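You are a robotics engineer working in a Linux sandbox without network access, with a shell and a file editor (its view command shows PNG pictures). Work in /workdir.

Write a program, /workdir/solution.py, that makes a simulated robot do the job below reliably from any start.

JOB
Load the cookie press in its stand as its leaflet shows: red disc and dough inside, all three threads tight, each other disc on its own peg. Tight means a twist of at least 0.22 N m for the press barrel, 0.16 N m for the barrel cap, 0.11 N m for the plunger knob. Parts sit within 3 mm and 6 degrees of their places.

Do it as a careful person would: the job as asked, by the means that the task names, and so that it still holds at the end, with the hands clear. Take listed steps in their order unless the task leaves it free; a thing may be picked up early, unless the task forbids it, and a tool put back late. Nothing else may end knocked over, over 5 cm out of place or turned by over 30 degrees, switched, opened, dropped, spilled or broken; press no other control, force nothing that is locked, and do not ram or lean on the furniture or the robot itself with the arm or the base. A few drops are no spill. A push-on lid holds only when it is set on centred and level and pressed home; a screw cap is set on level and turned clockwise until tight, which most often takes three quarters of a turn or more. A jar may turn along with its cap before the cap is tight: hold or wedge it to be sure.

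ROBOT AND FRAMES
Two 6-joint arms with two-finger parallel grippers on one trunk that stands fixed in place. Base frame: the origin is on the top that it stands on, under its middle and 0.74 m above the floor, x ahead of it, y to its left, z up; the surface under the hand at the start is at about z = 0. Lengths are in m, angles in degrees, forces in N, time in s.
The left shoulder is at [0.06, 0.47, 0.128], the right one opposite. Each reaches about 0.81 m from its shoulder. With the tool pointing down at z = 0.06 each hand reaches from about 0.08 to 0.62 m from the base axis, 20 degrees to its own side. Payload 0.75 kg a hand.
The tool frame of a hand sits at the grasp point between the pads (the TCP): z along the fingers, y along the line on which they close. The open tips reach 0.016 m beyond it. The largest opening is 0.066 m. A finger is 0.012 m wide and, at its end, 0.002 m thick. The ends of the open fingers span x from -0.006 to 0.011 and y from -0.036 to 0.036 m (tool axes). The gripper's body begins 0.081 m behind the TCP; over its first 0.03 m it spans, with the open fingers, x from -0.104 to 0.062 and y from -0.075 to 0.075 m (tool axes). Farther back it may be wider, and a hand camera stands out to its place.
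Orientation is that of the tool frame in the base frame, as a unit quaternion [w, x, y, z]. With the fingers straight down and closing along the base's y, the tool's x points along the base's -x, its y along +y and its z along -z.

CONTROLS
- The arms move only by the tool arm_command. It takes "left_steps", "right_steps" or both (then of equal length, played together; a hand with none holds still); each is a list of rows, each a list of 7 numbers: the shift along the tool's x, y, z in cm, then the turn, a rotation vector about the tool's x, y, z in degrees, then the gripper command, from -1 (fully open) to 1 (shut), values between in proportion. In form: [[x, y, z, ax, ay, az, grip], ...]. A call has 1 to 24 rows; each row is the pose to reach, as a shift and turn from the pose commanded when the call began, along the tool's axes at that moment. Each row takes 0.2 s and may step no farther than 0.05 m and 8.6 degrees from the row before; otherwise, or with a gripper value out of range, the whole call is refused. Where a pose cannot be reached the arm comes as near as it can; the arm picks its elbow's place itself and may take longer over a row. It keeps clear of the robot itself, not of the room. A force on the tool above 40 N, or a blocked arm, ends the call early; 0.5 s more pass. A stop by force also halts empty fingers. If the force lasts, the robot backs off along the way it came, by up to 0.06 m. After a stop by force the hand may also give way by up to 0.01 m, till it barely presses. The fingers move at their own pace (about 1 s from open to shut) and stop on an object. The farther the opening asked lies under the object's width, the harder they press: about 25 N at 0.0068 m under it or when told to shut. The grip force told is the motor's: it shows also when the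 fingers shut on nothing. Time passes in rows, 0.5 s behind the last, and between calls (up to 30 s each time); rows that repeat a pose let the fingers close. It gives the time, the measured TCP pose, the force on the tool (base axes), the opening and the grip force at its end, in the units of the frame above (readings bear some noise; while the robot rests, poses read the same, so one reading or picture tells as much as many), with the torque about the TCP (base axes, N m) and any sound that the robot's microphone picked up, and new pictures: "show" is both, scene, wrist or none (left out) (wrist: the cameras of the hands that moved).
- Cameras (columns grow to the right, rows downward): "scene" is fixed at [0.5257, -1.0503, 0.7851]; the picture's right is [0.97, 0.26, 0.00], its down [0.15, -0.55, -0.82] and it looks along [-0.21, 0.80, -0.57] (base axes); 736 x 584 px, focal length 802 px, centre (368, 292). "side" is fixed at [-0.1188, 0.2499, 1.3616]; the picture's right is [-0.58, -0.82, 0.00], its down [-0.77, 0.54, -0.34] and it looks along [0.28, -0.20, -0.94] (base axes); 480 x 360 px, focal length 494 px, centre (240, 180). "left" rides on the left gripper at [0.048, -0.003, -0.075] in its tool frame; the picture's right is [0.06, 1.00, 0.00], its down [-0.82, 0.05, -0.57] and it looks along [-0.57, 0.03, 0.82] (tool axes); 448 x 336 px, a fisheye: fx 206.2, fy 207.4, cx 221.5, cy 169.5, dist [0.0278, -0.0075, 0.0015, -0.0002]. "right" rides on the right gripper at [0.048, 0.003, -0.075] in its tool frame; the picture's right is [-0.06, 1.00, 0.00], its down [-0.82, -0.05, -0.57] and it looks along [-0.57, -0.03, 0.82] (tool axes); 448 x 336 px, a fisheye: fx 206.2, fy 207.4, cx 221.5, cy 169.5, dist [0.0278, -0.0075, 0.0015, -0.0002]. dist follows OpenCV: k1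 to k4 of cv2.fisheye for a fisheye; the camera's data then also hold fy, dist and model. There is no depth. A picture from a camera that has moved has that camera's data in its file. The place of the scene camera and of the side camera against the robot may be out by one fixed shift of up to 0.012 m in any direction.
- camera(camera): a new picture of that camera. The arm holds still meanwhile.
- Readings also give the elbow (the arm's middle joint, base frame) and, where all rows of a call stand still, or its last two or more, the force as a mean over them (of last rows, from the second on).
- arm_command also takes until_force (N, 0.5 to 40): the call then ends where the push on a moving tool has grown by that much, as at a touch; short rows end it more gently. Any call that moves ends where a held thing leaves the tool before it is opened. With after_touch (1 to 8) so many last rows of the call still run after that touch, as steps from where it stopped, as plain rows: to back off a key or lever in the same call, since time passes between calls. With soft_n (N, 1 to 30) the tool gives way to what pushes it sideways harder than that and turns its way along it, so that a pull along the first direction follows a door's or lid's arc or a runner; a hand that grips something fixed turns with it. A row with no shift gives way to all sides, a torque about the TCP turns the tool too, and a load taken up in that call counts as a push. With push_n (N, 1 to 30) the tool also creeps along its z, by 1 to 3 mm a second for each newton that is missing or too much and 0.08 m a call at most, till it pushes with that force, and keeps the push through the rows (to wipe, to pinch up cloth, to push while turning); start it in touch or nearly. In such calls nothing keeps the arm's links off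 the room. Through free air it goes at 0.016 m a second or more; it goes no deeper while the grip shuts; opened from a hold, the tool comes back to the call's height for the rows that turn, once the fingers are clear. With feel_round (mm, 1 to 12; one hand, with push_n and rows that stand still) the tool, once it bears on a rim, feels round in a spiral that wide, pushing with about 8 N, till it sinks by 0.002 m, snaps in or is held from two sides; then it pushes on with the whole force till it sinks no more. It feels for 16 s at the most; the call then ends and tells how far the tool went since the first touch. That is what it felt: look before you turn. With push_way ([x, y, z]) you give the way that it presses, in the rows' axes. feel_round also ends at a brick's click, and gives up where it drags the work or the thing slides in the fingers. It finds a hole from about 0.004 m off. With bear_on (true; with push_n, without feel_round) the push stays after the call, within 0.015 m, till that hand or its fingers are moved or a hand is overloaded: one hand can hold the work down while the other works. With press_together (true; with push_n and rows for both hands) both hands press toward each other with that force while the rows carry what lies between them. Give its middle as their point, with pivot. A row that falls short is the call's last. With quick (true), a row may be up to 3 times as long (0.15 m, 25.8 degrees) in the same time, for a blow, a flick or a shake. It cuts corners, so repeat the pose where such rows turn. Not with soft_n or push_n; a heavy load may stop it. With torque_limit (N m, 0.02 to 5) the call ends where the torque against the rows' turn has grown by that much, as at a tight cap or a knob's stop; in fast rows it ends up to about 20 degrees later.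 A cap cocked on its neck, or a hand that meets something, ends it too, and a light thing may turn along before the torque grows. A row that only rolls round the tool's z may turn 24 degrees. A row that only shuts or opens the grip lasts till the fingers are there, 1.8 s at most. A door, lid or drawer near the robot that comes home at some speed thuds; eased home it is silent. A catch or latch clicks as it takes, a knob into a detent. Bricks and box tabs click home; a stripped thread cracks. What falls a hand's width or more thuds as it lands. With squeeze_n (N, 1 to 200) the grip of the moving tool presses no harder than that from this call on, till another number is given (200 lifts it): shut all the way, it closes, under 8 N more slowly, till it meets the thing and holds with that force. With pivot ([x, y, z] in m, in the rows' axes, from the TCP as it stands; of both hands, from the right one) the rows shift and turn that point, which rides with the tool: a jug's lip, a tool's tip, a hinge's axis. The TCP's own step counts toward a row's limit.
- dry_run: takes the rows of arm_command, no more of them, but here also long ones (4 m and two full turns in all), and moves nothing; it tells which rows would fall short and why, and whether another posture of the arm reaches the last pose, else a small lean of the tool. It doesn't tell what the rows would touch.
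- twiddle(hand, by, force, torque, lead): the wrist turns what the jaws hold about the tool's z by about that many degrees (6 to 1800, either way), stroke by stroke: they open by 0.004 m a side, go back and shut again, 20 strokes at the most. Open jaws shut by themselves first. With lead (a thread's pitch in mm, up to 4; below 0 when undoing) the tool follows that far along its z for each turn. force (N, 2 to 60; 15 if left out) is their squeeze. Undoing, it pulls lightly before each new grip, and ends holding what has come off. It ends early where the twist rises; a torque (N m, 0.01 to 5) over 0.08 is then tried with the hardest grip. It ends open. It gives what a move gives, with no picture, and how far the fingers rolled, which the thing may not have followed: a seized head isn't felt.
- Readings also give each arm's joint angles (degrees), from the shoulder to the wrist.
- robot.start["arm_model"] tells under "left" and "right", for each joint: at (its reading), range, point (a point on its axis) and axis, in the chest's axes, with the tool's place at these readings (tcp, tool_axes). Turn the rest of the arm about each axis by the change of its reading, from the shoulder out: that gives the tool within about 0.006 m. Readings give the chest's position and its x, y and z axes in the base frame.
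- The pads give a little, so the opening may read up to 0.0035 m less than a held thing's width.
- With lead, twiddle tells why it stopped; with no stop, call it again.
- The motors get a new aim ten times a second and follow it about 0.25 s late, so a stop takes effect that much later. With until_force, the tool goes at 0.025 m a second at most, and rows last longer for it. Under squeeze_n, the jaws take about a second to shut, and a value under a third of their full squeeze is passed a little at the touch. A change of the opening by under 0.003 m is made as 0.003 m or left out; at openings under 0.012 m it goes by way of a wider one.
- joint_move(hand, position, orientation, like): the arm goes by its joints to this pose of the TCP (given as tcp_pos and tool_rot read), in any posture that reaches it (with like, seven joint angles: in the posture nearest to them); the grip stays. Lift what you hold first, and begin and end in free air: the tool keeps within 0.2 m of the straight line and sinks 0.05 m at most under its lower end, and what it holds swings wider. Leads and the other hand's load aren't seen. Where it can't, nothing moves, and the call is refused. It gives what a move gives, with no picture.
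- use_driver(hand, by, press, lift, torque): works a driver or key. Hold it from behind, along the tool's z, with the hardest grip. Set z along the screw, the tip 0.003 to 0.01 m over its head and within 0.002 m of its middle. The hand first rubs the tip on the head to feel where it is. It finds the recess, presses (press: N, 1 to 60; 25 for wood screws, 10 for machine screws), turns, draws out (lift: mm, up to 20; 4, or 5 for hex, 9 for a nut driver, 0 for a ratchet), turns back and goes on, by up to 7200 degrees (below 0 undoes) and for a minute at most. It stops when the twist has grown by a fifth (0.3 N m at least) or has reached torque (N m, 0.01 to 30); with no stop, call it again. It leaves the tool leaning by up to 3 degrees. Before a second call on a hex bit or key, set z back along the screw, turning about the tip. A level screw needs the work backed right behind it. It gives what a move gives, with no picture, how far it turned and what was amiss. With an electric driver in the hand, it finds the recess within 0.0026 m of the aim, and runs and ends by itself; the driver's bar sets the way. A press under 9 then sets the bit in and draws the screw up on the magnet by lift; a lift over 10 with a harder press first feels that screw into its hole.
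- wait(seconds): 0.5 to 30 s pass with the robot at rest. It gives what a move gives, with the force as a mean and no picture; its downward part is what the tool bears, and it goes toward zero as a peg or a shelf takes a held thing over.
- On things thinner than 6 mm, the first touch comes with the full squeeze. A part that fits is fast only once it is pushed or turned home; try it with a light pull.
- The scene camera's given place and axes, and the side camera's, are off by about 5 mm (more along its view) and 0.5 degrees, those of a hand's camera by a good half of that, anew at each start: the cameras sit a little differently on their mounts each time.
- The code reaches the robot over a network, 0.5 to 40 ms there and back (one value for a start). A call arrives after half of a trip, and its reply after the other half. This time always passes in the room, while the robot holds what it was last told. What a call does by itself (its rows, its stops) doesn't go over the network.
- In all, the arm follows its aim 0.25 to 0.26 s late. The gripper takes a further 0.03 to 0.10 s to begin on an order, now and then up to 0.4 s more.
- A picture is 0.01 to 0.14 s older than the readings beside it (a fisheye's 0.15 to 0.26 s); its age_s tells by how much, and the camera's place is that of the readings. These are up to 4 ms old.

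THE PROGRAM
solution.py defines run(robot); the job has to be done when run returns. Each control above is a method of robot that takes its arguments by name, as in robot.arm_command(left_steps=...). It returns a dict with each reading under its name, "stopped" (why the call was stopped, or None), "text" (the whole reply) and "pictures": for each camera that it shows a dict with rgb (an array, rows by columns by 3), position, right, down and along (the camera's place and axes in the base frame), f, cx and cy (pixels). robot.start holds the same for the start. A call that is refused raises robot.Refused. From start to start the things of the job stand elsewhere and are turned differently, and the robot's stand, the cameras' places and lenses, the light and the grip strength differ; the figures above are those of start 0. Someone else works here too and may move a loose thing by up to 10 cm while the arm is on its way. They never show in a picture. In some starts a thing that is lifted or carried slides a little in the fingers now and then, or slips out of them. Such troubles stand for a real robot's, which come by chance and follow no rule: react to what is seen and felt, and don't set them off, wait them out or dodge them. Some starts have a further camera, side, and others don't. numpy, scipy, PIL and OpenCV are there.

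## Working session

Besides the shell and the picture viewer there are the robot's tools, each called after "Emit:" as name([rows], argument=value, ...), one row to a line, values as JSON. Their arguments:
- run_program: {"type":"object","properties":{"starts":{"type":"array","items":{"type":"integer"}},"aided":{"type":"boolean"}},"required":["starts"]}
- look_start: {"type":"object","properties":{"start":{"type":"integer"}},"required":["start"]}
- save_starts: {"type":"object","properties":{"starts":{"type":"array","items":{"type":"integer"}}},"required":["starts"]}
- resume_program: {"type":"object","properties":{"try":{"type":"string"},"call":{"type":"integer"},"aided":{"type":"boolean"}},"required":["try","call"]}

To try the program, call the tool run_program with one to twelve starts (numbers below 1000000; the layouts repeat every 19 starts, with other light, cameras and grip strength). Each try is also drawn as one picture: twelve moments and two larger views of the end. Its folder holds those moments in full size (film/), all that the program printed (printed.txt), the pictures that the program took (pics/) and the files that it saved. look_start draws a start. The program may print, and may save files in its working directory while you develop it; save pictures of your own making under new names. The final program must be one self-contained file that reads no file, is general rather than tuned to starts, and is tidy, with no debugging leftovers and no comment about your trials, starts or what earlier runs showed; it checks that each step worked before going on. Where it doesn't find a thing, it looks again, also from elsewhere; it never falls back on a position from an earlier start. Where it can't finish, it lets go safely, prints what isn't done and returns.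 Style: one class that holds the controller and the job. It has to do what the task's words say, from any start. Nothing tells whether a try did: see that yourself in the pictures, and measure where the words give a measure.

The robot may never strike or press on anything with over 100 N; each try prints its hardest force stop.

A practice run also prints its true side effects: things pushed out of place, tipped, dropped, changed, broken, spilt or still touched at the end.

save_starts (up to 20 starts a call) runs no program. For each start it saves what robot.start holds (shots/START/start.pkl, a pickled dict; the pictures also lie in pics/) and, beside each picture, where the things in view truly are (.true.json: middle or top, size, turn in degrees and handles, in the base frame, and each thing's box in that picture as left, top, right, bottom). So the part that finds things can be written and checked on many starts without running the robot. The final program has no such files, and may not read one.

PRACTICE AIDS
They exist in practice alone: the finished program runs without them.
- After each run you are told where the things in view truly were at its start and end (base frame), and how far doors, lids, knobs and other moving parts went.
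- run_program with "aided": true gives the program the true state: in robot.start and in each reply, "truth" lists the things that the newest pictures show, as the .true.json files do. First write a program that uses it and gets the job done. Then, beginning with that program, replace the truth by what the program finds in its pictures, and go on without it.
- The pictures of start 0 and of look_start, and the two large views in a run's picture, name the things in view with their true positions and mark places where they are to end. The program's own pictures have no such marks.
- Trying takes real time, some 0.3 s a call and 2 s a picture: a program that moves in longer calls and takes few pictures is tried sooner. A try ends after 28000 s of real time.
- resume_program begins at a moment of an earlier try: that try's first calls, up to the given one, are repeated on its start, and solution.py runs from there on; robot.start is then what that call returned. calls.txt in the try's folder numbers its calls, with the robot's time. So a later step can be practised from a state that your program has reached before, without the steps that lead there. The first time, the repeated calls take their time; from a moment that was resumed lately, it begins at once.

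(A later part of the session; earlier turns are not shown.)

```bash
cd /workdir && ls && wc -l src/* && cat src/a_head.py
```

```text
build.py
core.py
devbase.py
dv.py
e1.py
e2.py
e3.py
e4.py
e5.py
e6.py
ed.py
ef.py
lib0.py
lib1.py
lib2.py
mont.py
pics
runs
shots
solution.py
src
start0
t1.py
t10.py
t11.py
t12.py
t13.py
t14.py
t15.py
t16.py
t17.py
t18.py
t19.py
t2.py
t20.py
t21.py
t22.py
t23.py
t24.py
t25.py
t26.py
t27.py
t28.py
t29.py
t3.py
t30.py
t31.py
t32.py
t33.py
t34.py
t35.py
t36.py
t37.py
t38.py
t39.py
t4.py
t40.py
t41.py
t42.py
t43.py
t5.py
t6.py
t7.py
t8.py
t9.py
v
x1.py
x2.py
  199 src/a_head.py
  278 src/b_vision.py
   51 src/b_vision2.py
  354 src/c_motion.py
  144 src/d_see.py
  151 src/d_see2.py
   24 src/e_hands.py
  269 src/e_hands2.py
  146 src/f_screw.py
   59 src/g_job.py
    4 src/z_run.py
 1679 total
"""Load the cookie press as its leaflet shows.

The leaflet's order is: nose ring into the stand, red disc into the ring, barrel, dough,
plunger, cap, knob, and last the blue, green and yellow discs onto their pegs.

The arms' readings are some degrees off, so each arm first calibrates itself on the stand,
whose shape is known. Parts are then found and measured with the hand cameras. Lengths are
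in metres and angles in radians; poses are 4 x 4 matrices in the base frame.
"""
from contextlib import suppress
from itertools import product
from types import SimpleNamespace

import cv2
import numpy as np
from scipy.optimize import least_squares
from scipy.spatial.transform import Rotation

DEG = np.pi / 180
UP = np.array([0.0, 0.0, 1.0])

# The arm: its six joints among the seven that are read, and its gripper.
JOINTS = [0, 1, 3, 4, 5, 6]
OPENING = 0.066
PAD = np.array([0.004, 0, 0.010])
TURNING_PAD = np.array([0.001, 0, 0.010])
CAMERA = np.array([0.048, 0, -0.075])
LEAST_BEND = 9 * DEG
# How far each joint rests from its aim after a falling and after a rising move: with no load,
# and for each metre of the lever on which the arm's weight acts.
BARE_LAG = np.array([[0.2, 0.2, 0.55, 0.2, 0.3, 0.25], [-0.2, -0.28, -0.03, -0.25, -0.18, -0.25]]) * DEG
LOAD_LAG = np.array([[0, 4.3, 1.7, 3.5, 3.8, 0], [0, 1.5, 0, 3.5, 0.4, 0]]) * DEG
# Spheres (x, y, z, radius) in the tool frame; a finger's y counts from its pad.
FINGER_SPHERES = np.array([[4, 2, 10, 4], [2, 7, -8, 9], [0, 13, -28, 16], [8, 17, -50, 20], [-14, 17, -55, 18]]) / 1e3
BODY_SPHERES = np.array([[-6, y, -98, 28] for y in (-50, -25, 0, 25, 50)] + [
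    [49, 0, -78, 15], [-85, 0, -112, 31], [-48, 0, -125, 25], [0, 0, -145, 40], [0, 0, -195, 40]]) / 1e3
FINGER_OUTLINE = np.array([[9, 0, 15], [-1, 0, 15], [-27, 7, -52], [-32, 8, -75], [-32, 90, -80], [20, 90, -80],
                           [25, 32, -57], [27, 26, -44], [19.5, 25, -37.5]]) / 1e3
MAST_SPHERES = np.array([[0, 0, 20, 55], [0, 0, 70, 45]] + [[-0.3 * z, 0, 90 + z, 28] for z in range(20, 420, 30)]) / 1e3

# The stand, with x from its well to its end peg.
STAND_HALF = np.array([0.115, 0.065])
STAND_TOP = 0.026
WELL_X, WELL_RADIUS, WELL_FLOOR = -0.068, 0.032, 0.022
BOSS_RADIUS, BOSS_TOP, PEG_TOP = 0.014, 0.0365, 0.055
PEGS = {"blue": (0.012, 0.032), "green": (0.012, -0.032), "yellow": (0.076, 0.0)}

# The parts, in the leaflet's order. A part's frame sits in the middle of its foot, with z along
# its axis. The pads take it at `grip`, where it is `width` wide, and part to `opening` to let go.
# Over the table, its foot meets what receives it at `rim`, is let go at `release` and rests at `seat`.
PARTS = {name: SimpleNamespace(receiver=receiver, **dict(zip(
    ("radius", "height", "grip", "width", "opening", "rim", "release", "seat"), np.array(sizes) / 1e3)))
    for name, receiver, *sizes in (
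        ("ring", "stand", 31, 20, 14, 62, 66, 26, 22, 22),
        ("red", "ring", 26, 6, 6, 52, 58, 42, 41, 25),
        ("barrel", "ring", 26.5, 100, 65, 53, 66, 42, 36, 36),
        ("dough", "barrel", 21.5, 60, 52, 41, 56, 131, 91, 31),
        ("plunger", "barrel", 23, 90, 68, 12, 40, 131, 91, 91),
        ("cap", "barrel", 31, 17, 9, 62, 66, 131, 124, 124),
        ("knob", "plunger", 20, 31, 21, 40, 56, 181, 177, 177),
        ("blue", "stand", 26, 6, 5, 52, 58, 55, 38, 38),
        ("green", "stand", 26, 6, 5, 52, 58, 55, 38, 38),
        ("yellow", "stand", 26, 6, 5, 52, 58, 55, 38, 38))}
# The turned parts' outlines, as radius and height in mm from foot to top.
PROFILES = {
    "dough": [(18, 0), (21.2, 2.5), (21.3, 57.5), (18, 60)],
    "plunger": [(23, 0), (23, 7), (5.8, 7.5), (5.8, 75.5), (3.6, 77.5), (3.6, 88.5), (2.6, 89.6)],
    "cap": [(30.4, 0), (30.4, 16), (29.6, 17)],
    "knob": [(10.4, 0), (10.5, 9), (18.4, 14), (19.9, 24), (15.8, 29.8)],
    **{name: [(25.2, 0), (25.9, 1), (25.9, 5), (25.2, 6)] for name in ("red", *PEGS)}}
SAUCER_FLOOR, DRAINER_TOP = 0.004, 0.013
DOUGH_SQUEEZE = 4
# The cap's foot is at this height when its hole meets the tip of the plunger's rod.
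ROD_ENTRY = 0.167

# While one hand turns a part by `grip` till its wrist reads `torque`, which allows for the joints'
# friction, the other keeps `base` from turning along, at `height`. Tight, the part rests at `seat`.
THREADS = {
    "barrel": SimpleNamespace(grip=0.085, turns=1.5, seat=0.031, torque=0.33, base="ring", height=0.038, leans=(45, 55, 65)),
    "cap": SimpleNamespace(grip=0.009, turns=1.5, seat=0.119, torque=0.26, base="barrel", height=0.085, leans=(70, 78, 85)),
    "knob": SimpleNamespace(grip=0.021, turns=6.0, seat=0.170, torque=0.17, base="plunger", height=0.148, leans=(85, -85))}

# How far a first guess may be off, as three shifts and three turns: for a thing that lies loose,
# one that sits in the stand, one that has just been put there, and one between the pads (tool axes).
LOOSE = (0.005, 0.005, 1e-4, 1e-4, 1e-4, 0.1)
SEATED = (0.003, 0.003, 0.0007, 0.01, 0.01, 1e-4)
JUST_PUT = (0.001, 0.001, 0.004, 0.06, 0.06, 1e-4)
GRIPPED = (0.002, 0.0005, 0.002, 0.01, 0.08, 0.01)

# The leaflet leans away from the robot; its frame sits in the middle of its foot.
LEAFLET_HALF_WIDTH, LEAFLET_DEPTH, LEAFLET_HEIGHT = 0.21, 0.193, 0.265

# The parts of the table on which things are looked for: least and greatest x and y.
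TABLE = np.array([[-0.04, -0.46], [0.66, 0.52]])
LEAFLET_AREA = np.array([[0.33, -0.22], [0.65, 0.22]])
# How far ahead and to either side the arms may go.
ROOM = (0.73, 0.59)


class Trouble(Exception):
    """A step did not go as planned."""


# ---------------------------------------------------------------- geometry

def pose(position=(0, 0, 0), rotation=None):
    result = np.eye(4)
    result[:3, 3] = position
    if rotation is not None:
        result[:3, :3] = rotation
    return result


def turn(vector):
    """Rotation matrix of a rotation vector."""
    return cv2.Rodrigues(np.asarray(vector, float))[0]


def turn_y(angle):
    c, s = np.cos(angle), np.sin(angle)
    return np.array([[c, 0, s], [0, 1, 0], [-s, 0, c]])


def turn_z(angle):
    c, s = np.cos(angle), np.sin(angle)
    return np.array([[c, -s, 0], [s, c, 0], [0, 0, 1]])


def nudge(x):
    """Pose of a shift x[:3] and a rotation vector x[3:]."""
    return pose(x[:3], turn(x[3:]))


def as_nudge(frame):
    return np.r_[frame[:3, 3], Rotation.from_matrix(frame[:3, :3]).as_rotvec()]


def inverse(frame):
    return pose(-frame[:3, :3].T @ frame[:3, 3], frame[:3, :3].T)


def apply(frame, points):
    return np.asarray(points) @ frame[:3, :3].T + frame[:3, 3]


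def shifted(frame, shift):
    return pose(frame[:3, 3] + shift, frame[:3, :3])


def heading(vector):
    return np.arctan2(vector[1], vector[0])


def length(vector):
    return np.linalg.norm(vector, axis=-1)


def wrapped(angle):
    return (angle + np.pi) % (2 * np.pi) - np.pi


def pointing(yaw, pitch=0.0):
    """Tool axes with the fingers down, leaning by `pitch` toward the heading `yaw`."""
    return turn_z(yaw) @ turn_y(np.pi - pitch)


def grasp_frame(height, lean, pad=PAD):
    """A part's frame in the tool frame, when the pads hold it at `height` and lean from its axis."""
    axes = pointing(0, lean)
    return inverse(pose(height * UP - axes @ pad, axes))


def on_table(x, y, yaw=0.0, z=0.0):
    return pose((x, y, z), turn_z(yaw))


def about(point, vector):
    """The motion that turns everything about a point by a rotation vector."""
    return pose(point, turn(vector)) @ pose(-point)


def middle(name, frame):
    return apply(frame, PARTS[name].height / 2 * UP)


def tilt(frame):
    return np.arccos(np.clip(frame[2, 2], -1, 1))


END_FOR_END = pose(PARTS["barrel"].height * UP, turn_y(np.pi))


def resting_poses(name):
    """The ways in which a loose part may rest over the origin, each with the headings that differ."""
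    part = PARTS[name]
    if name == "barrel":
        return [(pose((-part.height / 2, 0, part.radius), turn_y(np.pi / 2)), np.arange(0, 180, 7.5) * DEG)]
    heights = (SAUCER_FLOOR, 0) if name == "dough" else (DRAINER_TOP, 0) if name == "red" or name in PEGS else (0,)
    return [(pose(z * UP), (0,)) for z in heights]
```

```bash
cd /workdir && cat src/b_vision.py src/b_vision2.py
```

```text
# ---------------------------------------------------------------- cameras

def project(view, points):
    """Pixels of points in a fisheye picture."""
    local = (points - view.pose[:3, 3]) @ view.pose[:3, :3]
    radius = np.hypot(local[..., 0], local[..., 1]) + 1e-12
    angle = np.arctan2(radius, local[..., 2])
    bent = angle * np.polyval(view.lens, np.minimum(angle, 1.6) ** 2)
    return view.centre + view.focal * local[..., :2] * (bent / radius)[..., None]


def sample(image, pixels):
    """Bilinear samples of an image at a two-dimensional array of pixels; zero outside it."""
    pixels = pixels.astype(np.float32)
    return cv2.remap(image, pixels[..., 0], pixels[..., 1], cv2.INTER_LINEAR)


def blurred(image, sigma):
    return cv2.GaussianBlur(image, (0, 0), sigma)


def open_pixels(view, tool, gap):
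    """One where the picture shows the room, zero on the fingers and outside the lens's circle."""
    rows, columns = view.rgb.shape[:2]
    mask = np.zeros((rows, columns), np.uint8)
    cv2.circle(mask, tuple(int(c) for c in view.centre), int(1.1 * view.focal[0]), 1, -1)
    corners = FINGER_OUTLINE + (0, gap / 2, 0)
    outline = np.linspace(corners, np.roll(corners, -1, 0), 8, axis=1).reshape(-1, 3)
    for side in (-1, 1):
        cv2.fillPoly(mask, [project(view, apply(tool, outline * (1, side, 1))).round().astype(np.int32)], 0)
    return cv2.erode(mask, np.ones((2 * view.margin + 1,) * 2, np.uint8)).astype(np.float32)


def balanced(rgb, free):
    """The picture with its greys made neutral."""
    rgb = rgb.astype(np.float32)
    pixels = rgb[::3, ::3][free[::3, ::3] > 0]
    greys = pixels[(np.ptp(pixels, axis=1) < 0.2 * pixels.max(1)) & (pixels.max(1) < 245) & (pixels.min(1) > 50)]
    if len(greys) < 200:
        return rgb
    tint = np.median(greys / greys.mean(1, keepdims=True), axis=0)
    return (rgb / tint).astype(np.float32)


def channel(view, name):
    """An image that is bright where the picture has the named colour; for "any", the picture itself."""
    r, g, b = view.rgb[..., 0], view.rgb[..., 1], view.rgb[..., 2]
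    return {"light": lambda: (r + g + b) / 3, "dark": lambda: -(r + g + b) / 3, "wood": lambda: r - b,
            "red": lambda: r - 1.5 * g + 0.5 * b, "green": lambda: g - np.maximum(r, b), "blue": lambda: b - g,
            "yellow": lambda: np.minimum(r, g) - b, "steel": lambda: b, "any": lambda: view.rgb}[name]()


def hide(view, points):
    """The same view with the outline of some points masked."""
    hull = cv2.convexHull(project(view, points).round().astype(np.int32))
    cover = cv2.dilate(cv2.fillConvexPoly(np.zeros_like(view.free), hull, 1), np.ones((5, 5)))
    return SimpleNamespace(**{**vars(view), "free": view.free * (1 - cover)})


def hull_points(name):
    """Points that enclose a part."""
    part = PARTS[name]
    profile = np.array(PROFILES[name]) / 1e3 if name in PROFILES else [(part.radius, 0), (part.radius, part.height)]
    return np.vstack([circle(radius, z, None, count=16).points for radius, z in profile])


def tint(view, colour, frame, radius):
    """How strongly a circle on a level surface has a colour, point by point."""
    pixels = project(view, apply(frame, circle(radius, 0, None, count=24).points))[None]
    return (sample(channel(view, colour), pixels) / (sample(channel(view, "light"), pixels) + 10))[0]


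# ---------------------------------------------------------------- fitting shapes to edges
# A shape is a function from the eye's place in its own frame to the curves that show from
# there. A curve runs so that its colour lies on the left, seen from the eye.

def curve(points, tangents, colour, weight=1.0):
    return SimpleNamespace(points=points, tangents=tangents, colour=colour, weight=weight)


def line(start, end, colour, weight=1.0, spacing=0.005):
    start, end = np.array(start, float), np.array(end, float)
    count = max(2, int(length(end - start) / spacing))
    points = start + (np.arange(count)[:, None] + 0.5) / count * (end - start)
    return curve(points, np.tile(end - start, (count, 1)), colour, weight)


def circle(radius, z, colour, inside=True, weight=1.0, centre=(0, 0), shown=None, count=60):
    """A circle seen from above, with its colour inside or outside; `shown` picks points by place and outward way."""
    angles = np.arange(count) * 2 * np.pi / count
    outward = np.c_[np.cos(angles), np.sin(angles), np.zeros(count)]
    points = radius * outward + (*centre, z)
    keep = shown(points, outward) if shown else slice(None)
    return curve(points[keep], np.cross(UP, outward)[keep] * (1 if inside else -1), colour, weight)


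def outline(eye, profile, colour, weight=1.0):
    """The outline of a solid turned about z; its profile (radius, z in mm) runs from foot to top."""
    profile = np.array([(0, profile[0][1]), *profile, (0, profile[-1][1])]) / 1e3
    normals = np.diff(profile, axis=0)[:, ::-1] * (1, -1)

    def facing(points, outward, k):
        return ((eye - points) * (normals[k, 0] * outward + normals[k, 1] * UP)).sum(1) > 0

    curves = [circle(*profile[k], colour, upper, weight, count=int(16 + 1600 * profile[k, 0]),
                     shown=lambda p, o: (facing(p, o, k) == upper) & (facing(p, o, k - 1) != upper))
              for k in range(1, len(profile) - 1) for upper in (True, False)]
    for low, high, normal in zip(profile[1:-2], profile[2:-1], normals[1:-1]):
        cosine = (low[0] - normal[1] / normal[0] * (eye[2] - low[1])) / (length(eye[:2]) + 1e-9)
        for side in (1, -1) if abs(cosine) < 1 else ():
            outward = turn_z(heading(eye) + side * np.arccos(cosine))[:, 0]
            ends = [radius * outward + z * UP for radius, z in (low, high)]
            curves.append(line(*ends[::side], colour, weight, 0.004))
    heights = np.linspace(0, profile[-1, 1], 30)
    radii = np.interp(heights, *profile[1:-1, ::-1].T, left=0)
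    for each in curves:
        rays = (eye - each.points)[:, None]
        crossings = each.points[:, None] + rays * ((heights - each.points[:, 2:]) / (rays[..., 2] + 1e-9))[..., None]
        bare = (length(crossings[..., :2]) > radii - 1e-4).all(1)
        each.points, each.tangents = each.points[bare], each.tangents[bare]
    return curves


def stand_shape(eye):
    corners = np.c_[STAND_HALF * [(-1, -1), (1, -1), (1, 1), (-1, 1)], np.full(4, STAND_TOP)]
    curves = []
    for start, end in zip(corners, np.roll(corners, -1, 0)):
        facing = (eye - start) @ np.cross(end - start, UP) / length(end - start) / length(eye)
        if not 0 < facing < 0.15:
            curves.append(line(start, end, "wood"))
        if facing > 0.15:
            curves.append(line(start * (1, 1, 0), end * (1, 1, 0), "wood", 0.2))
    curves.append(circle(WELL_RADIUS, STAND_TOP, "light", inside=False, centre=(WELL_X, 0), count=48))
    return curves + [circle(BOSS_RADIUS, BOSS_TOP, "light", weight=0.5, centre=peg, count=20) for peg in PEGS.values()]


def part_shape(name):
    """The edges by which a part is known."""
    def near(points, outward, eye):
        return ((eye - points) * outward).sum(1) > 0.3 * length(eye - points)

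    def ring(eye):
        def past_rim(points, _):
            return length((points + (eye - points) * 0.0167 / (eye[2] - 0.0033))[:, :2]) < 0.026

        return [circle(0.0301, 0.02, "steel"), circle(0.0272, 0.02, "steel", inside=False),
                circle(0.0204, 0.0033, "any", inside=False, shown=past_rim)]

    def barrel(eye):
        return [circle(0.0265, z + 0.0017 * way, "dark", way < 0, shown=lambda p, o: near(p, o, eye))
                for z in (0.018, 0.082) for way in (-1, 1)]

    def plunger(eye):
        return outline(eye, PROFILES["plunger"], "any") + [circle(0.0036, 0.0775, "any", shown=lambda p, o: near(p, o, eye), count=24)]

    def cap(eye):
        return outline(eye, PROFILES["cap"], "red") + [circle(0.0065, 0.017, "red", inside=False, count=16)]

    colour = {"dough": "wood", "knob": "dark"}.get(name, name)
    return {"ring": ring, "barrel": barrel, "plunger": plunger, "cap": cap}.get(name, lambda eye: outline(eye, PROFILES[name], colour))


def rod_shape(eye):
    """The sides of the plunger's rod, where they show against the cap."""
    return [curve(each.points, -each.tangents, "red") for each in outline(eye, [(5.8, 51), (5.8, 75.5)], "red")[-2:]]


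def held_dough_shape(way, gap):
    """The dough between the pads: flattened to `gap` along a unit vector, and shaded by the hand."""
    share = max(0.99 - gap / (2 * PARTS["dough"].radius), 0)
    return lambda eye: [curve(each.points - share * np.outer(each.points @ way, way), each.tangents, each.colour)
                        for each in outline(eye, PROFILES["dough"], "any")]


def find_edges(view, shape, frame, reach):
    """For each point of a shape: the strongest edge within `reach` pixels across its curve."""
    steps = np.arange(-reach - 1, reach + 1.01, 0.5)
    images, found = {}, []
    for each in shape(apply(inverse(frame), view.pose[:3, 3])):
        if not len(each.points):
            continue
        if each.colour not in images:
            images[each.colour] = blurred(channel(view, each.colour), max(0.5, reach / 10))
        pixels = project(view, apply(frame, each.points))
        along = project(view, apply(frame, each.points + 1e-4 * each.tangents)) - pixels
        along /= length(along)[:, None] + 1e-15
        across = along[:, ::-1] * (-1, 1)
        probes = pixels[:, None] + steps[:, None] * across[:, None]
        profile = sum(sample(images[each.colour], probes + k * along[:, None]) for k in (-1, 0, 1)) / 3
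        slope = (profile[:, :-4] - profile[:, 4:]) / 2
        free = sample(view.free, probes)[:, 2:-2] > 0.99
        slope = (length(slope) / 2 if each.colour == "any" else slope) * free
        peak = np.argmax(slope * np.exp(-0.5 * (steps[2:-2] / reach) ** 2), axis=1)
        inner = np.clip(peak, 1, slope.shape[1] - 2)
        before, top, after = (slope[np.arange(len(peak)), inner + k] for k in (-1, 0, 1))
        offset = steps[inner + 2] + np.clip(0.25 * (before - after) / np.minimum(before - 2 * top + after, -1e-6), -0.4, 0.4)
        visible = free[:, slope.shape[1] // 2] * each.weight
        strength = np.clip((top - 1.2) / 5, 0, 1) * (peak == inner) * (before > 0) * (after > 0)
        found.append((each.points, pixels + offset[:, None] * across, across, visible, strength))
    return [np.concatenate(column) for column in zip(*found)]


def fit(views, shape, frame, doubt, reaches=(8, 4, 2.5, 2.5), pivot=None):
    """Move a shape's pose till its curves lie on the pictures' edges.

    `doubt` is the spread of the first guess: three shifts and three turns in the frame `pivot`.
    `share` in the result is the part of the visible outline that fits.
    """
    pivot = pose(frame[:3, 3]) if pivot is None else pivot
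    local = inverse(pivot) @ frame
    prior = 1 / np.asarray(doubt, float) ** 2
    x = np.zeros(6)
    for reach in reaches:
        edges = [(view, *find_edges(view, shape, pivot @ nudge(x) @ local, reach)) for view in views]
        visible, strength = (np.concatenate([each[k] for each in edges]) for k in (4, 5))

        def misses(x):
            moved = pivot @ nudge(x) @ local
            return np.concatenate([((project(view, apply(moved, points)) - pixels) * across).sum(1)
                                   for view, points, pixels, across, _, _ in edges])

        miss = misses(x)
        slopes = np.stack([(misses(x + 1e-5 * e) - miss) / 1e-5 for e in np.eye(6)], axis=1)
        step = np.zeros(6)
        for scale in reach * np.array([0.8, 0.5, 0.3, 0.2, 0.2]):
            weights = visible * strength / (1 + ((miss + slopes @ step) / scale) ** 2) / (0.25 * reach) ** 2
            information = slopes.T @ (slopes * weights[:, None])
            step = -np.linalg.solve(information + np.diag(prior), slopes.T @ (weights * miss) + prior * x)
        x = x + step
    tolerance = 0.7 + 0.06 / min(length((view.pose - frame)[:3, 3]) for view in views)
    support = (visible * np.minimum(2 * strength, 1) * (np.abs(misses(x)) < tolerance)).sum()
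    return SimpleNamespace(pose=pivot @ nudge(x) @ local, information=information, support=support,
                           share=support / max(visible.sum(), 1), visible=visible.sum())


def shows(name, seen):
    """Whether a fit is good enough to be the part; one of the barrel's two bands alone is not."""
    return seen.visible > 8 and seen.share > (0.65 if name == "barrel" else 0.45)


# ---------------------------------------------------------------- searching the table

def table_grid(cell, z, bounds=TABLE):
    x, y = np.meshgrid(*(np.arange(bounds[0][k], bounds[1][k], cell) for k in (0, 1)))
    return np.stack([x, y, np.full(x.shape, z)], axis=-1)


def kernel_grid(cell, radius):
    steps = np.arange(-int(radius / cell), int(radius / cell) + 1) * cell
    return np.meshgrid(steps, steps)


def matched(image, kernel):
    return cv2.filter2D(image.astype(np.float32), -1, kernel.astype(np.float32), borderType=cv2.BORDER_CONSTANT)


def is_wood(rgb):
    r, g, b = rgb[..., 0], rgb[..., 1], rgb[..., 2]
    return (r - b > 0.3 * r + 4) & (g - b > 0.3 * (r - b)) & (g - b < 0.72 * (r - b))


def stand_guess(view):
    """The pose at which the stand's top covers the most wood in one picture, up to a half turn."""
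    cell = 0.005
    grid = table_grid(cell, STAND_TOP)
    pixels = project(view, grid)
    wood = np.where(is_wood(sample(view.rgb, pixels)), 1.0, -1.0) * (sample(view.free, pixels) > 0.99)
    x, y = kernel_grid(cell, 0.16)
    best, guess = -np.inf, None
    for yaw in np.arange(0, 180, 4) * DEG:
        beyond = np.maximum(np.abs(x * np.cos(yaw) + y * np.sin(yaw)) - STAND_HALF[0],
                            np.abs(y * np.cos(yaw) - x * np.sin(yaw)) - STAND_HALF[1])
        score = matched(wood, (beyond < 0) - 0.7 * ((beyond > 0) & (beyond < 0.02)))
        if score.max() > best:
            best, guess = score.max(), on_table(*grid.reshape(-1, 3)[score.argmax(), :2], yaw)
    return guess


def leaflet_shape(eye):
    foot = np.array([[0, LEAFLET_HALF_WIDTH, 0], [0, -LEAFLET_HALF_WIDTH, 0]])
    rise = 0.2 * np.array([LEAFLET_DEPTH, 0, LEAFLET_HEIGHT])
    return [line(foot[0], foot[1], "light", spacing=0.02), line(foot[0] + rise, foot[0], "light", spacing=0.012),
            line(foot[1], foot[1] + rise, "light", spacing=0.012)]


def likely_poses(views, shape, rest, yaws=(0,), bounds=TABLE, cell=0.002, count=4):
    """Where on the table the pictures agree best with a shape that rests in the pose `rest`, best first."""
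    curves = shape(apply(inverse(rest), UP))
    marks = [(each.colour.replace("any", "light"), point, np.cross(UP, rest[:3, :3] @ tangent)) for each in curves
             for point, tangent in zip(apply(rest, each.points), each.tangents)]
    marks = [mark for mark in marks if length(mark[2]) > 1e-6]
    marks = marks[::1 + len(marks) // 36]
    border = int(max(length(point[:2]) for _, point, _ in marks) / cell) + 3
    padded = bounds + border * cell * np.array([[-1], [1]])
    grid = table_grid(cell, 0, padded)[border:-border, border:-border]
    rows, columns = grid.shape[:2]
    scores, weights = np.zeros((len(yaws), rows, columns), np.float32), np.full((rows, columns), 0.05, np.float32)

    def window(image, shift):
        column, row = np.round(shift[:2] / cell).astype(int) + border
        return image[row:row + rows, column:column + columns]

    for view in views:
        planes = {}
        for colour, z in {(colour, round(point[2], 3)) for colour, point, _ in marks}:
            pixels = project(view, table_grid(cell, z, padded))
            image = sample(blurred(channel(view, colour), 0.6), pixels)
            planes[colour, z] = [cv2.Sobel(image, -1, *order, scale=1 / 8) * (sample(view.free, pixels) > 0.99)
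                                 for order in ((1, 0), (0, 1))]
        weight = sample(view.free, project(view, grid + rest[2, 3] * UP)) * (0.3 / length(grid - view.pose[:3, 3])) ** 4
        weights += weight
        for score, yaw in zip(scores, yaws):
            total = np.zeros((rows, columns), np.float32)
            for colour, point, inward in marks:
                way = turn_z(yaw) @ inward / length(inward)
                along_x, along_y = (window(image, turn_z(yaw) @ point) for image in planes[colour, round(point[2], 3)])
                across = cv2.addWeighted(along_x, way[0], along_y, way[1], 0)
                along = cv2.addWeighted(along_x, way[1], along_y, -way[0], 0)
                total += np.clip((across - np.abs(along)) / 4, 0, 1)
            score += weight * cv2.dilate(total, np.ones((3, 3))) / len(marks)
    scores /= weights
    poses = []
    for _ in range(count):
        turned, row, column = np.unravel_index(scores.argmax(), scores.shape)
        poses.append((scores.max(), on_table(*grid[row, column, :2], yaws[turned]) @ rest))
        scores[:, length(grid - grid[row, column]) < 0.02] = 0
    return poses
```

```bash
cd /workdir && cat src/c_motion.py
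```

```text
class CookiePressLoader:
    """Drives both arms through the job."""

    def __init__(self, robot):
        self.robot = robot
        self.arms = [self.describe_arm(name, robot.start) for name in ("left", "right")]
        self.reply = None
        self.note(robot.start)
        self.stand = None
        self.leaflet = None
        self.places = {}
        self.placed = []
        self.tight = []
        self.turns = dict.fromkeys(THREADS, 0.0)
        self.lost = set()
        self.trays = []
        self.rails = np.zeros(2)
        self.barrel_end_known = False

    # ------------------------------------------------------------ kinematics
    # Joint angles here are true ones: the readings plus the offsets that calibration finds.

    @staticmethod
    def describe_arm(name, start):
        model = start["arm_model"][name]
        points = np.array(model["point"])
        upper = points[3] - points[1]
        side = np.sign(points[1][1])
        sign = np.where([1, 0, 0, 1, 0, 1], np.sign(model["axis"][0][2]), 1)
        return SimpleNamespace(
            name=name, side=side, sign=sign, shoulder=points[1] + np.round(start["chest position"], 3),
            upper=length(upper), crank=np.arccos(upper[2] / length(upper)) - model["at"][1] * DEG,
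            fore=length(points[5] - points[3]), hand=length(model["tcp"] - points[5]),
            limits=np.sort(np.array(model["range"])[JOINTS] * DEG * sign[:, None], axis=1),
            offsets=np.zeros(6), mount=np.zeros(6), calibrated=False, learnt_lag=np.zeros((2, 6)),
            read=None, aim=None, gap=OPENING, grip=-1.0, held=None, grasp=None, view=None)

    @staticmethod
    def chain(arm, q):
        """The elbow, the wrist and the tool's pose."""
        swing = turn_z(q[0])
        elbow = arm.shoulder + arm.upper * (swing @ turn_y(q[1] + arm.crank))[:, 2]
        fore = swing @ turn_y(q[1] + q[2])
        wrist = elbow + arm.fore * fore[:, 2]
        axes = fore @ turn_z(q[3]) @ turn_y(q[4]) @ turn_z(q[5])
        return elbow, wrist, pose(wrist + arm.hand * axes[:, 2], axes)

    def forward(self, arm, q):
        return self.chain(arm, q)[2]

    @staticmethod
    def reach(arm, bend=LEAST_BEND):
        return np.sqrt(arm.upper ** 2 + arm.fore ** 2 + 2 * arm.upper * arm.fore * np.cos(bend))

    @staticmethod
    def wrist_joints(arm, wrist):
        """The first three joint angles that put the wrist at a point within reach."""
        way = wrist - arm.shoulder
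        bend = np.arccos(np.clip((way @ way - arm.upper ** 2 - arm.fore ** 2) / (2 * arm.upper * arm.fore), -1, 1))
        lean = np.arctan2(length(way[:2]), way[2]) - np.arctan2(arm.fore * np.sin(bend), arm.upper + arm.fore * np.cos(bend))
        return np.array([heading(way), lean - arm.crank, bend + arm.crank])

    def solve(self, arm, tool, near=None, bend=LEAST_BEND):
        """Joint angles for a tool pose, in the posture nearest to `near`; None if there are none."""
        wrist = tool[:3, 3] - arm.hand * tool[:3, 2]
        if length(wrist - arm.shoulder) > self.reach(arm, bend) + 1e-9:
            return None
        first = self.wrist_joints(arm, wrist)
        rest = (turn_z(first[0]) @ turn_y(first[1] + first[2])).T @ tool[:3, :3]
        roll, pitch, spin = heading(rest[:, 2]), np.arccos(np.clip(rest[2, 2], -1, 1)), np.arctan2(rest[2, 1], -rest[2, 0])
        postures = [np.r_[first, roll, pitch, spin], np.r_[first, wrapped(roll + np.pi), -pitch, wrapped(spin + np.pi)]]
        near = np.zeros(6) if near is None else near
        q = min(postures, key=lambda each: abs(each[3] - near[3]))
        return q if (np.abs(q - arm.offsets - arm.limits.mean(1)) < np.ptp(arm.limits, axis=1) / 2 - 2 * DEG).all() else None

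    def lag(self, arm, q):
        """How far weight and friction leave each joint from its aim, after a falling and a rising move."""
        def height(q):
            elbow, wrist, tool = self.chain(arm, q)
            return 0.3 * elbow[2] + 0.2 * wrist[2] + 0.5 * tool[2, 3]

        levers = np.array([height(q) - height(q + 1e-4 * e) for e in np.eye(6)]) / 1e-4
        return BARE_LAG + LOAD_LAG * levers + arm.learnt_lag

    def joints(self, arm):
        return arm.read + arm.offsets

    def tool(self, arm):
        return self.forward(arm, self.joints(arm))

    def other(self, arm):
        return self.arms[arm is self.arms[0]]

    # ------------------------------------------------------------ talking to the robot

    def note(self, reply):
        """Take in a reply's readings; the tool's position sharpens the rounded joint angles."""
        self.reply = reply
        for arm in self.arms:
            q = np.array(reply[arm.name + "_joint angles"])[JOINTS] * DEG * arm.sign
            at = self.forward(arm, q)[:3, 3]
            slopes = np.stack([(self.forward(arm, q + 1e-5 * e)[:3, 3] - at) / 1e-5 for e in np.eye(6)], axis=1)
            arm.read = q + slopes.T @ np.linalg.solve(slopes @ slopes.T + 0.02 * np.eye(3), reply[arm.name + "_tcp_pos"] - at)
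            arm.gap = reply[arm.name + "_finger_gap"]
            if arm.aim is None:
                arm.aim = arm.read - self.lag(arm, arm.read).mean(0)
        for arm in self.arms:
            if arm.held and arm.gap < 0.6 * PARTS[arm.held].width:
                name, arm.held = arm.held, None
                self.lose(name)
                raise Trouble(f"the {name} part slipped from the fingers")
            if arm.held:
                self.places[arm.held] = self.tool(arm) @ arm.grasp

    def lose(self, name):
        """Note that a part has to be looked for, first on the table under its last place."""
        self.lost.add(name)
        self.places[name] = on_table(*self.places[name][:2, 3])

    def send(self, arm, aims, **options):
        """Play joint aims, in the readings' terms, as rows. Returns why they ended early, or None."""
        fine = [arm.aim]
        for q in aims:
            step = as_nudge(inverse(self.forward(arm, fine[-1])) @ self.forward(arm, q))
            fine.extend(np.linspace(fine[-1], q, 2 + int(max(length(step[:3]) / 0.04, length(step[3:]) / (7.5 * DEG))))[1:])
        for first in range(1, len(fine), 24):
            batch = fine[first:first + 24]
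            origin = inverse(self.forward(arm, arm.aim))
            steps = [as_nudge(origin @ self.forward(arm, q)) for q in batch]
            rows = [[*(100 * step[:3]).tolist(), *(step[3:] / DEG).tolist(), arm.grip] for step in steps]
            reply = self.robot.arm_command(**{arm.name + "_steps": rows}, **options)
            ended = reply["stopped"] or ("out of reach" if "out of reach" in reply["text"] else None)
            arm.aim = None if ended else batch[-1]
            self.note(reply)
            if ended:
                return ended
        return None

    def follow(self, arm, path, free=True, **options):
        """Move through true joint angles, aiming each joint ahead by its friction.

        In free air the friction is learnt from where the joints come to rest.
        """
        aims, aim, at, rising = [], arm.aim, arm.read, np.full(6, -1)
        for q in path:
            q = q - arm.offsets
            moves = np.abs(q - at) > np.array([0.025, 0.025, 0.04, 0.08, 0.06, 0.25]) * DEG
            rising = np.where(moves, q > at, rising)
            aim = np.where(moves, q - self.lag(arm, q)[rising, np.arange(6)], aim)
            at = np.where(moves, q, at)
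            aims.append(aim)
        ended = self.send(arm, aims + aims[-1:], **options)
        if free and ended:
            raise Trouble(f"the {arm.name} arm was stopped: {ended}")
        if free:
            joints = np.flatnonzero(rising >= 0)
            arm.learnt_lag[rising[joints], joints] += 0.8 * (arm.read - at)[joints]
            arm.learnt_lag = np.clip(arm.learnt_lag, -1.5 * DEG, 1.5 * DEG)
        return ended

    def straight(self, arm, q, goal, step=0.02):
        """Joint angles along a straight line of the tool from `q` to a pose; None if out of reach."""
        start = self.forward(arm, q)
        way = as_nudge(inverse(start) @ goal)
        count = int(np.ceil(max(length(way[:3]) / step, length(way[3:]) / (5 * DEG), 1)))
        path = [q]
        for k in range(1, count + 1):
            path.append(self.solve(arm, start @ nudge(way * k / count), path[-1], bend=0.5 * LEAST_BEND))
            if path[-1] is None or np.abs(path[-1] - path[-2]).max() > 25 * DEG:
                return None
        return path[1:]

    def glide(self, arm, goal, step=0.02, free=True):
        path = self.straight(arm, self.joints(arm), goal, step)
        if path is None:
            raise Trouble(f"the {arm.name} arm cannot reach {goal[:3, 3].round(3)}")
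        return self.follow(arm, path, free)

    def miss(self, arm, goal, point=(0, 0, 0)):
        """Where a point that rides with the tool is, against where it would be at the goal."""
        return apply(self.tool(arm), point) - apply(goal, point)

    def settle(self, arm, goal, within=0.0007, point=(0, 0, 0), back=0.012 * UP):
        """Bring a point of the tool to rest at its goal; its height counts less.

        Small corrections make the joints stick and jump, so each new try backs off and comes in again.
        """
        for attempt in range(6):
            path = [self.joints(arm)]
            if attempt or (self.miss(arm, goal) @ back < 0.5 * back @ back):
                path += self.straight(arm, path[0], shifted(goal, back)) or []
                path.append(path[-1])
            approach = self.straight(arm, path[-1], goal, 0.005)
            if approach is None:
                raise Trouble(f"the {arm.name} arm cannot reach {goal[:3, 3].round(3)}")
            self.follow(arm, path[1:] + approach)
            if length(self.miss(arm, goal, point) * (1, 1, 0.3)) < within * (1 + 0.15 * attempt):
                break

    def press(self, arm, depth):
        """Aim lower by `depth`, whatever the tool is touching."""
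        q = self.joints(arm)
        lower = self.solve(arm, shifted(self.tool(arm), -depth * UP), q, bend=0)
        self.send(arm, [arm.aim + (0 if lower is None else lower - q)] * 2)

    def sink(self, arm, goal, step=0.005):
        """Go down to a pose, and press on a little if the tool stays high. Returns how high it stays."""
        if self.miss(arm, goal)[2] > 0.004:
            self.glide(arm, goal, step, free=False)
        for _ in range(3):
            if 0.001 < self.miss(arm, goal)[2] < 0.008:
                self.press(arm, min(self.miss(arm, goal)[2], 0.002))
        return self.miss(arm, goal)[2]

    def swing(self, arm, q, splits=2):
        """Go to joint angles by the joints; this also tells exactly where the arm is aimed."""
        arm.learnt_lag[:] = 0
        aim = q - arm.offsets - self.lag(arm, q)[(q > self.joints(arm)).astype(int), np.arange(6)]
        tool = self.forward(arm, aim)
        try:
            reply = self.robot.joint_move(
                hand=arm.name, position=tool[:3, 3].tolist(),
                orientation=np.roll(Rotation.from_matrix(tool[:3, :3]).as_quat(), 1).tolist(),
                like=np.insert(aim * arm.sign / DEG, 2, 0).tolist())
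        except self.robot.Refused:
            if splits:
                for stop in ((self.joints(arm) + q) / 2, q):
                    self.swing(arm, stop, splits - 1)
            else:
                self.follow(arm, [q])
            return
        arm.aim = None
        self.note(reply)
        if reply["stopped"] or np.abs(self.joints(arm) - q).max() > 20 * DEG:
            raise Trouble(f"the {arm.name} arm did not arrive: {reply['stopped']}")
        arm.aim = aim

    def set_fingers(self, arm, gap, squeeze=200):
        arm.grip = float(np.clip(1 - 2 * gap / OPENING, -1, 1))
        return self.send(arm, [arm.aim] * 4, squeeze_n=squeeze)

    # ------------------------------------------------------------ keeping clear

    def spheres(self, arm, q, gap=None):
        """Spheres that cover the arm, the hand and what it holds."""
        elbow, wrist, tool = self.chain(arm, q)
        finger = FINGER_SPHERES + (0, (arm.gap if gap is None else gap) / 2, 0, 0)
        local = [BODY_SPHERES, np.stack([finger, finger * (1, -1, 1, 1)], axis=1).reshape(-1, 4)]
        if arm.held:
            part = PARTS[arm.held]
            heights = np.linspace(0.008, part.height - 0.008, 1 + int(part.height / 0.025))
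            rim = circle(part.radius - 0.008, 0, None, count=8).points
            points = apply(arm.grasp, (rim + heights[:, None, None] * UP).reshape(-1, 3))
            local.append(np.c_[points, np.full(len(points), 0.009)])
        local = np.vstack(local)
        corner = arm.shoulder + arm.upper * (turn_z(q[0]) @ turn_y(q[1]))[:, 2]
        return np.vstack([np.r_[corner, 0.02], np.c_[np.linspace(elbow, wrist, 8)[:-1], np.full(7, 0.04)],
                          np.c_[apply(tool, local[:, :3]), local[:, 3]]])

    def clearance(self, arm, path, ignore=(), gap=None, landing=False):
        """For each posture of a path, the least distance of the arm from the room and the robot.

        When `landing`, the fingertips and what they hold may come down to the table or the stand.
        """
        own = np.array([self.spheres(arm, q, gap) for q in path])
        excused = 0.02 * landing * (own[..., 3] < 0.01)
        points, other = own[..., :3], self.other(arm)

        def from_box(frame, half, top):
            local = apply(inverse(frame), points)
            return length(np.maximum(np.abs(local) - (*half, top), 0))

        def from_post(centre, radius, top):
            return np.hypot(np.maximum(length(points[..., :2] - centre[:2]) - radius, 0), np.maximum(points[..., 2] - top, 0))

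        rooms = [points[..., 2] + excused, ROOM[0] - points[..., 0], ROOM[1] - np.abs(points[..., 1])]
        for each in self.arms:
            rooms += [from_post(each.shoulder, 0.105, 0.015), from_post(each.shoulder, 0.07, 0.15)]
        balls = MAST_SPHERES if "arm" in ignore else np.vstack([MAST_SPHERES, self.spheres(other, self.joints(other))])
        rooms.append((length(points[:, :, None] - balls[:, :3]) - balls[:, 3]).min(-1))
        ahead, aside, up = np.moveaxis(apply(inverse(on_table(0.42, 0) if self.leaflet is None else self.leaflet), points), -1, 0)
        before = (up * LEAFLET_DEPTH - ahead * LEAFLET_HEIGHT) / np.hypot(LEAFLET_DEPTH, LEAFLET_HEIGHT)
        beside = 0 if self.leaflet is None else np.maximum(np.abs(aside) - LEAFLET_HALF_WIDTH, 0)
        rooms.append(np.hypot(np.maximum(np.maximum(before, up - LEAFLET_HEIGHT), 0), beside))
        rooms.append(np.maximum(points[..., 1] - TABLE[0, 1] + 0.04, points[..., 2] - 0.16))
        if not self.places:
            rooms.append(points[..., 2] - 0.09)
        if self.stand is not None and "stand" not in ignore:
            rooms.append(from_box(self.stand, STAND_HALF, STAND_TOP) + excused)
            rooms += [from_post(apply(self.stand, (*peg, 0)), BOSS_RADIUS, PEG_TOP)
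                      for name, peg in PEGS.items() if name not in ignore]
        for name, frame in self.places.items():
            if name not in ignore and name != arm.held:
                part = PARTS[name]
                local = apply(inverse(frame), points)
                beyond = np.abs(local[..., 2] - part.height / 2) - part.height / 2
                rooms.append(np.hypot(np.maximum(length(local[..., :2]) - part.radius, 0), np.maximum(beyond, 0)))
        return (np.min(rooms, axis=0) - own[..., 3]).min(1)

    def raised(self, arm, q, rise, tuck=0.0):
        """A posture with the wrist higher by `rise`, and drawn in by `tuck` or as far as that needs."""
        way = self.chain(arm, q)[1] - arm.shoulder + rise * UP
        out = min(length(way[:2]) - tuck, np.sqrt(max(self.reach(arm) ** 2 - way[2] ** 2, 0)))
        first = self.wrist_joints(arm, arm.shoulder + turn_z(q[0]) @ (max(out, 0.15), 0, way[2]))
        pitch = q[4] + (q[1] + q[2] - first[1] - first[2]) * np.cos(q[3])
        return np.r_[first, q[3], np.clip(pitch, *(arm.limits[4] + (6 * DEG, -6 * DEG))), q[5]]

    def travel(self, arm, goal, margin=0.025):
        """Go to a posture: up, across and down, as low as keeps clear of everything.

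        Loose parts may have been moved, so a long way leads over the tallest of them.
        """
        if goal is None:
            raise Trouble(f"the {arm.name} arm's goal is out of its reach")
        start = self.joints(arm)
        first, last = (self.forward(arm, q)[:3, 3] for q in (start, goal))
        heights = first[2], last[2]
        tops = [frame[2, 3] + PARTS[name].height * frame[2, 2] + 0.03 * np.sin(tilt(frame)) + 0.015
                for name, frame in self.places.items() if name != arm.held and not self.on_stand(frame)]
        floor = max(tops, default=0) if length((last - first)[:2]) > 0.05 else 0
        ends = np.minimum(self.clearance(arm, [start, goal]) - 0.004, margin)
        best, route = -np.inf, None
        for tuck, level in [(t, z) for t in (0, 0.08) for z in (0.0, 0.09, 0.13, 0.17, 0.21, 0.25, 0.3, 0.35)]:
            up, down = ([self.raised(arm, q, max(level - z, 0) * share, tuck * share ** 2)
                         for share in np.linspace(0, 1, 2 + int((max(level - z, 0) + 2 * tuck) / 0.025))]
                        for q, z in zip((start, goal), heights))
            across = np.linspace(up[-1], down[-1], 3 + int(length(up[-1] - down[-1]) / (4 * DEG)))
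            travelled = np.array([self.forward(arm, q)[:3, 3] for q in across])
            wanted = np.minimum(np.minimum(ends[0] + 0.3 * length(travelled - first), ends[1] + 0.3 * length(travelled - last)), margin)
            lowest = min((self.spheres(arm, q) @ (0, 0, 1, -1)).min() for q in across)
            spare = min((self.clearance(arm, across) - wanted).min(), self.clearance(arm, up).min() - ends[0],
                        self.clearance(arm, down).min() - ends[1], 0.1 * (lowest - floor))
            if spare > best:
                best, route = spare, (up, down)
            if spare >= 0:
                break
        if best < -0.6 * margin:
            raise Trouble(f"the {arm.name} arm has no clear way")
        up, down = route
        if np.abs(up[-1] - start).max() > DEG:
            self.follow(arm, up[1:])
        parts = 1 + int(abs(down[-1][0] - up[-1][0]) / (60 * DEG))
        for q in np.linspace(up[-1], down[-1], parts + 1)[1:]:
            self.swing(arm, q)
        if np.abs(down[-1] - goal).max() > DEG:
            self.follow(arm, down[-2::-1])

    def park(self, arm):
        """Draw an arm back to its own side of the table."""
        q = self.solve(arm, pose(arm.shoulder + (0.22, -0.06 * arm.side, 0.14), pointing(-15 * DEG * arm.side)))
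        if np.abs(q - self.joints(arm)).max() > 5 * DEG:
            self.travel(arm, q)
```

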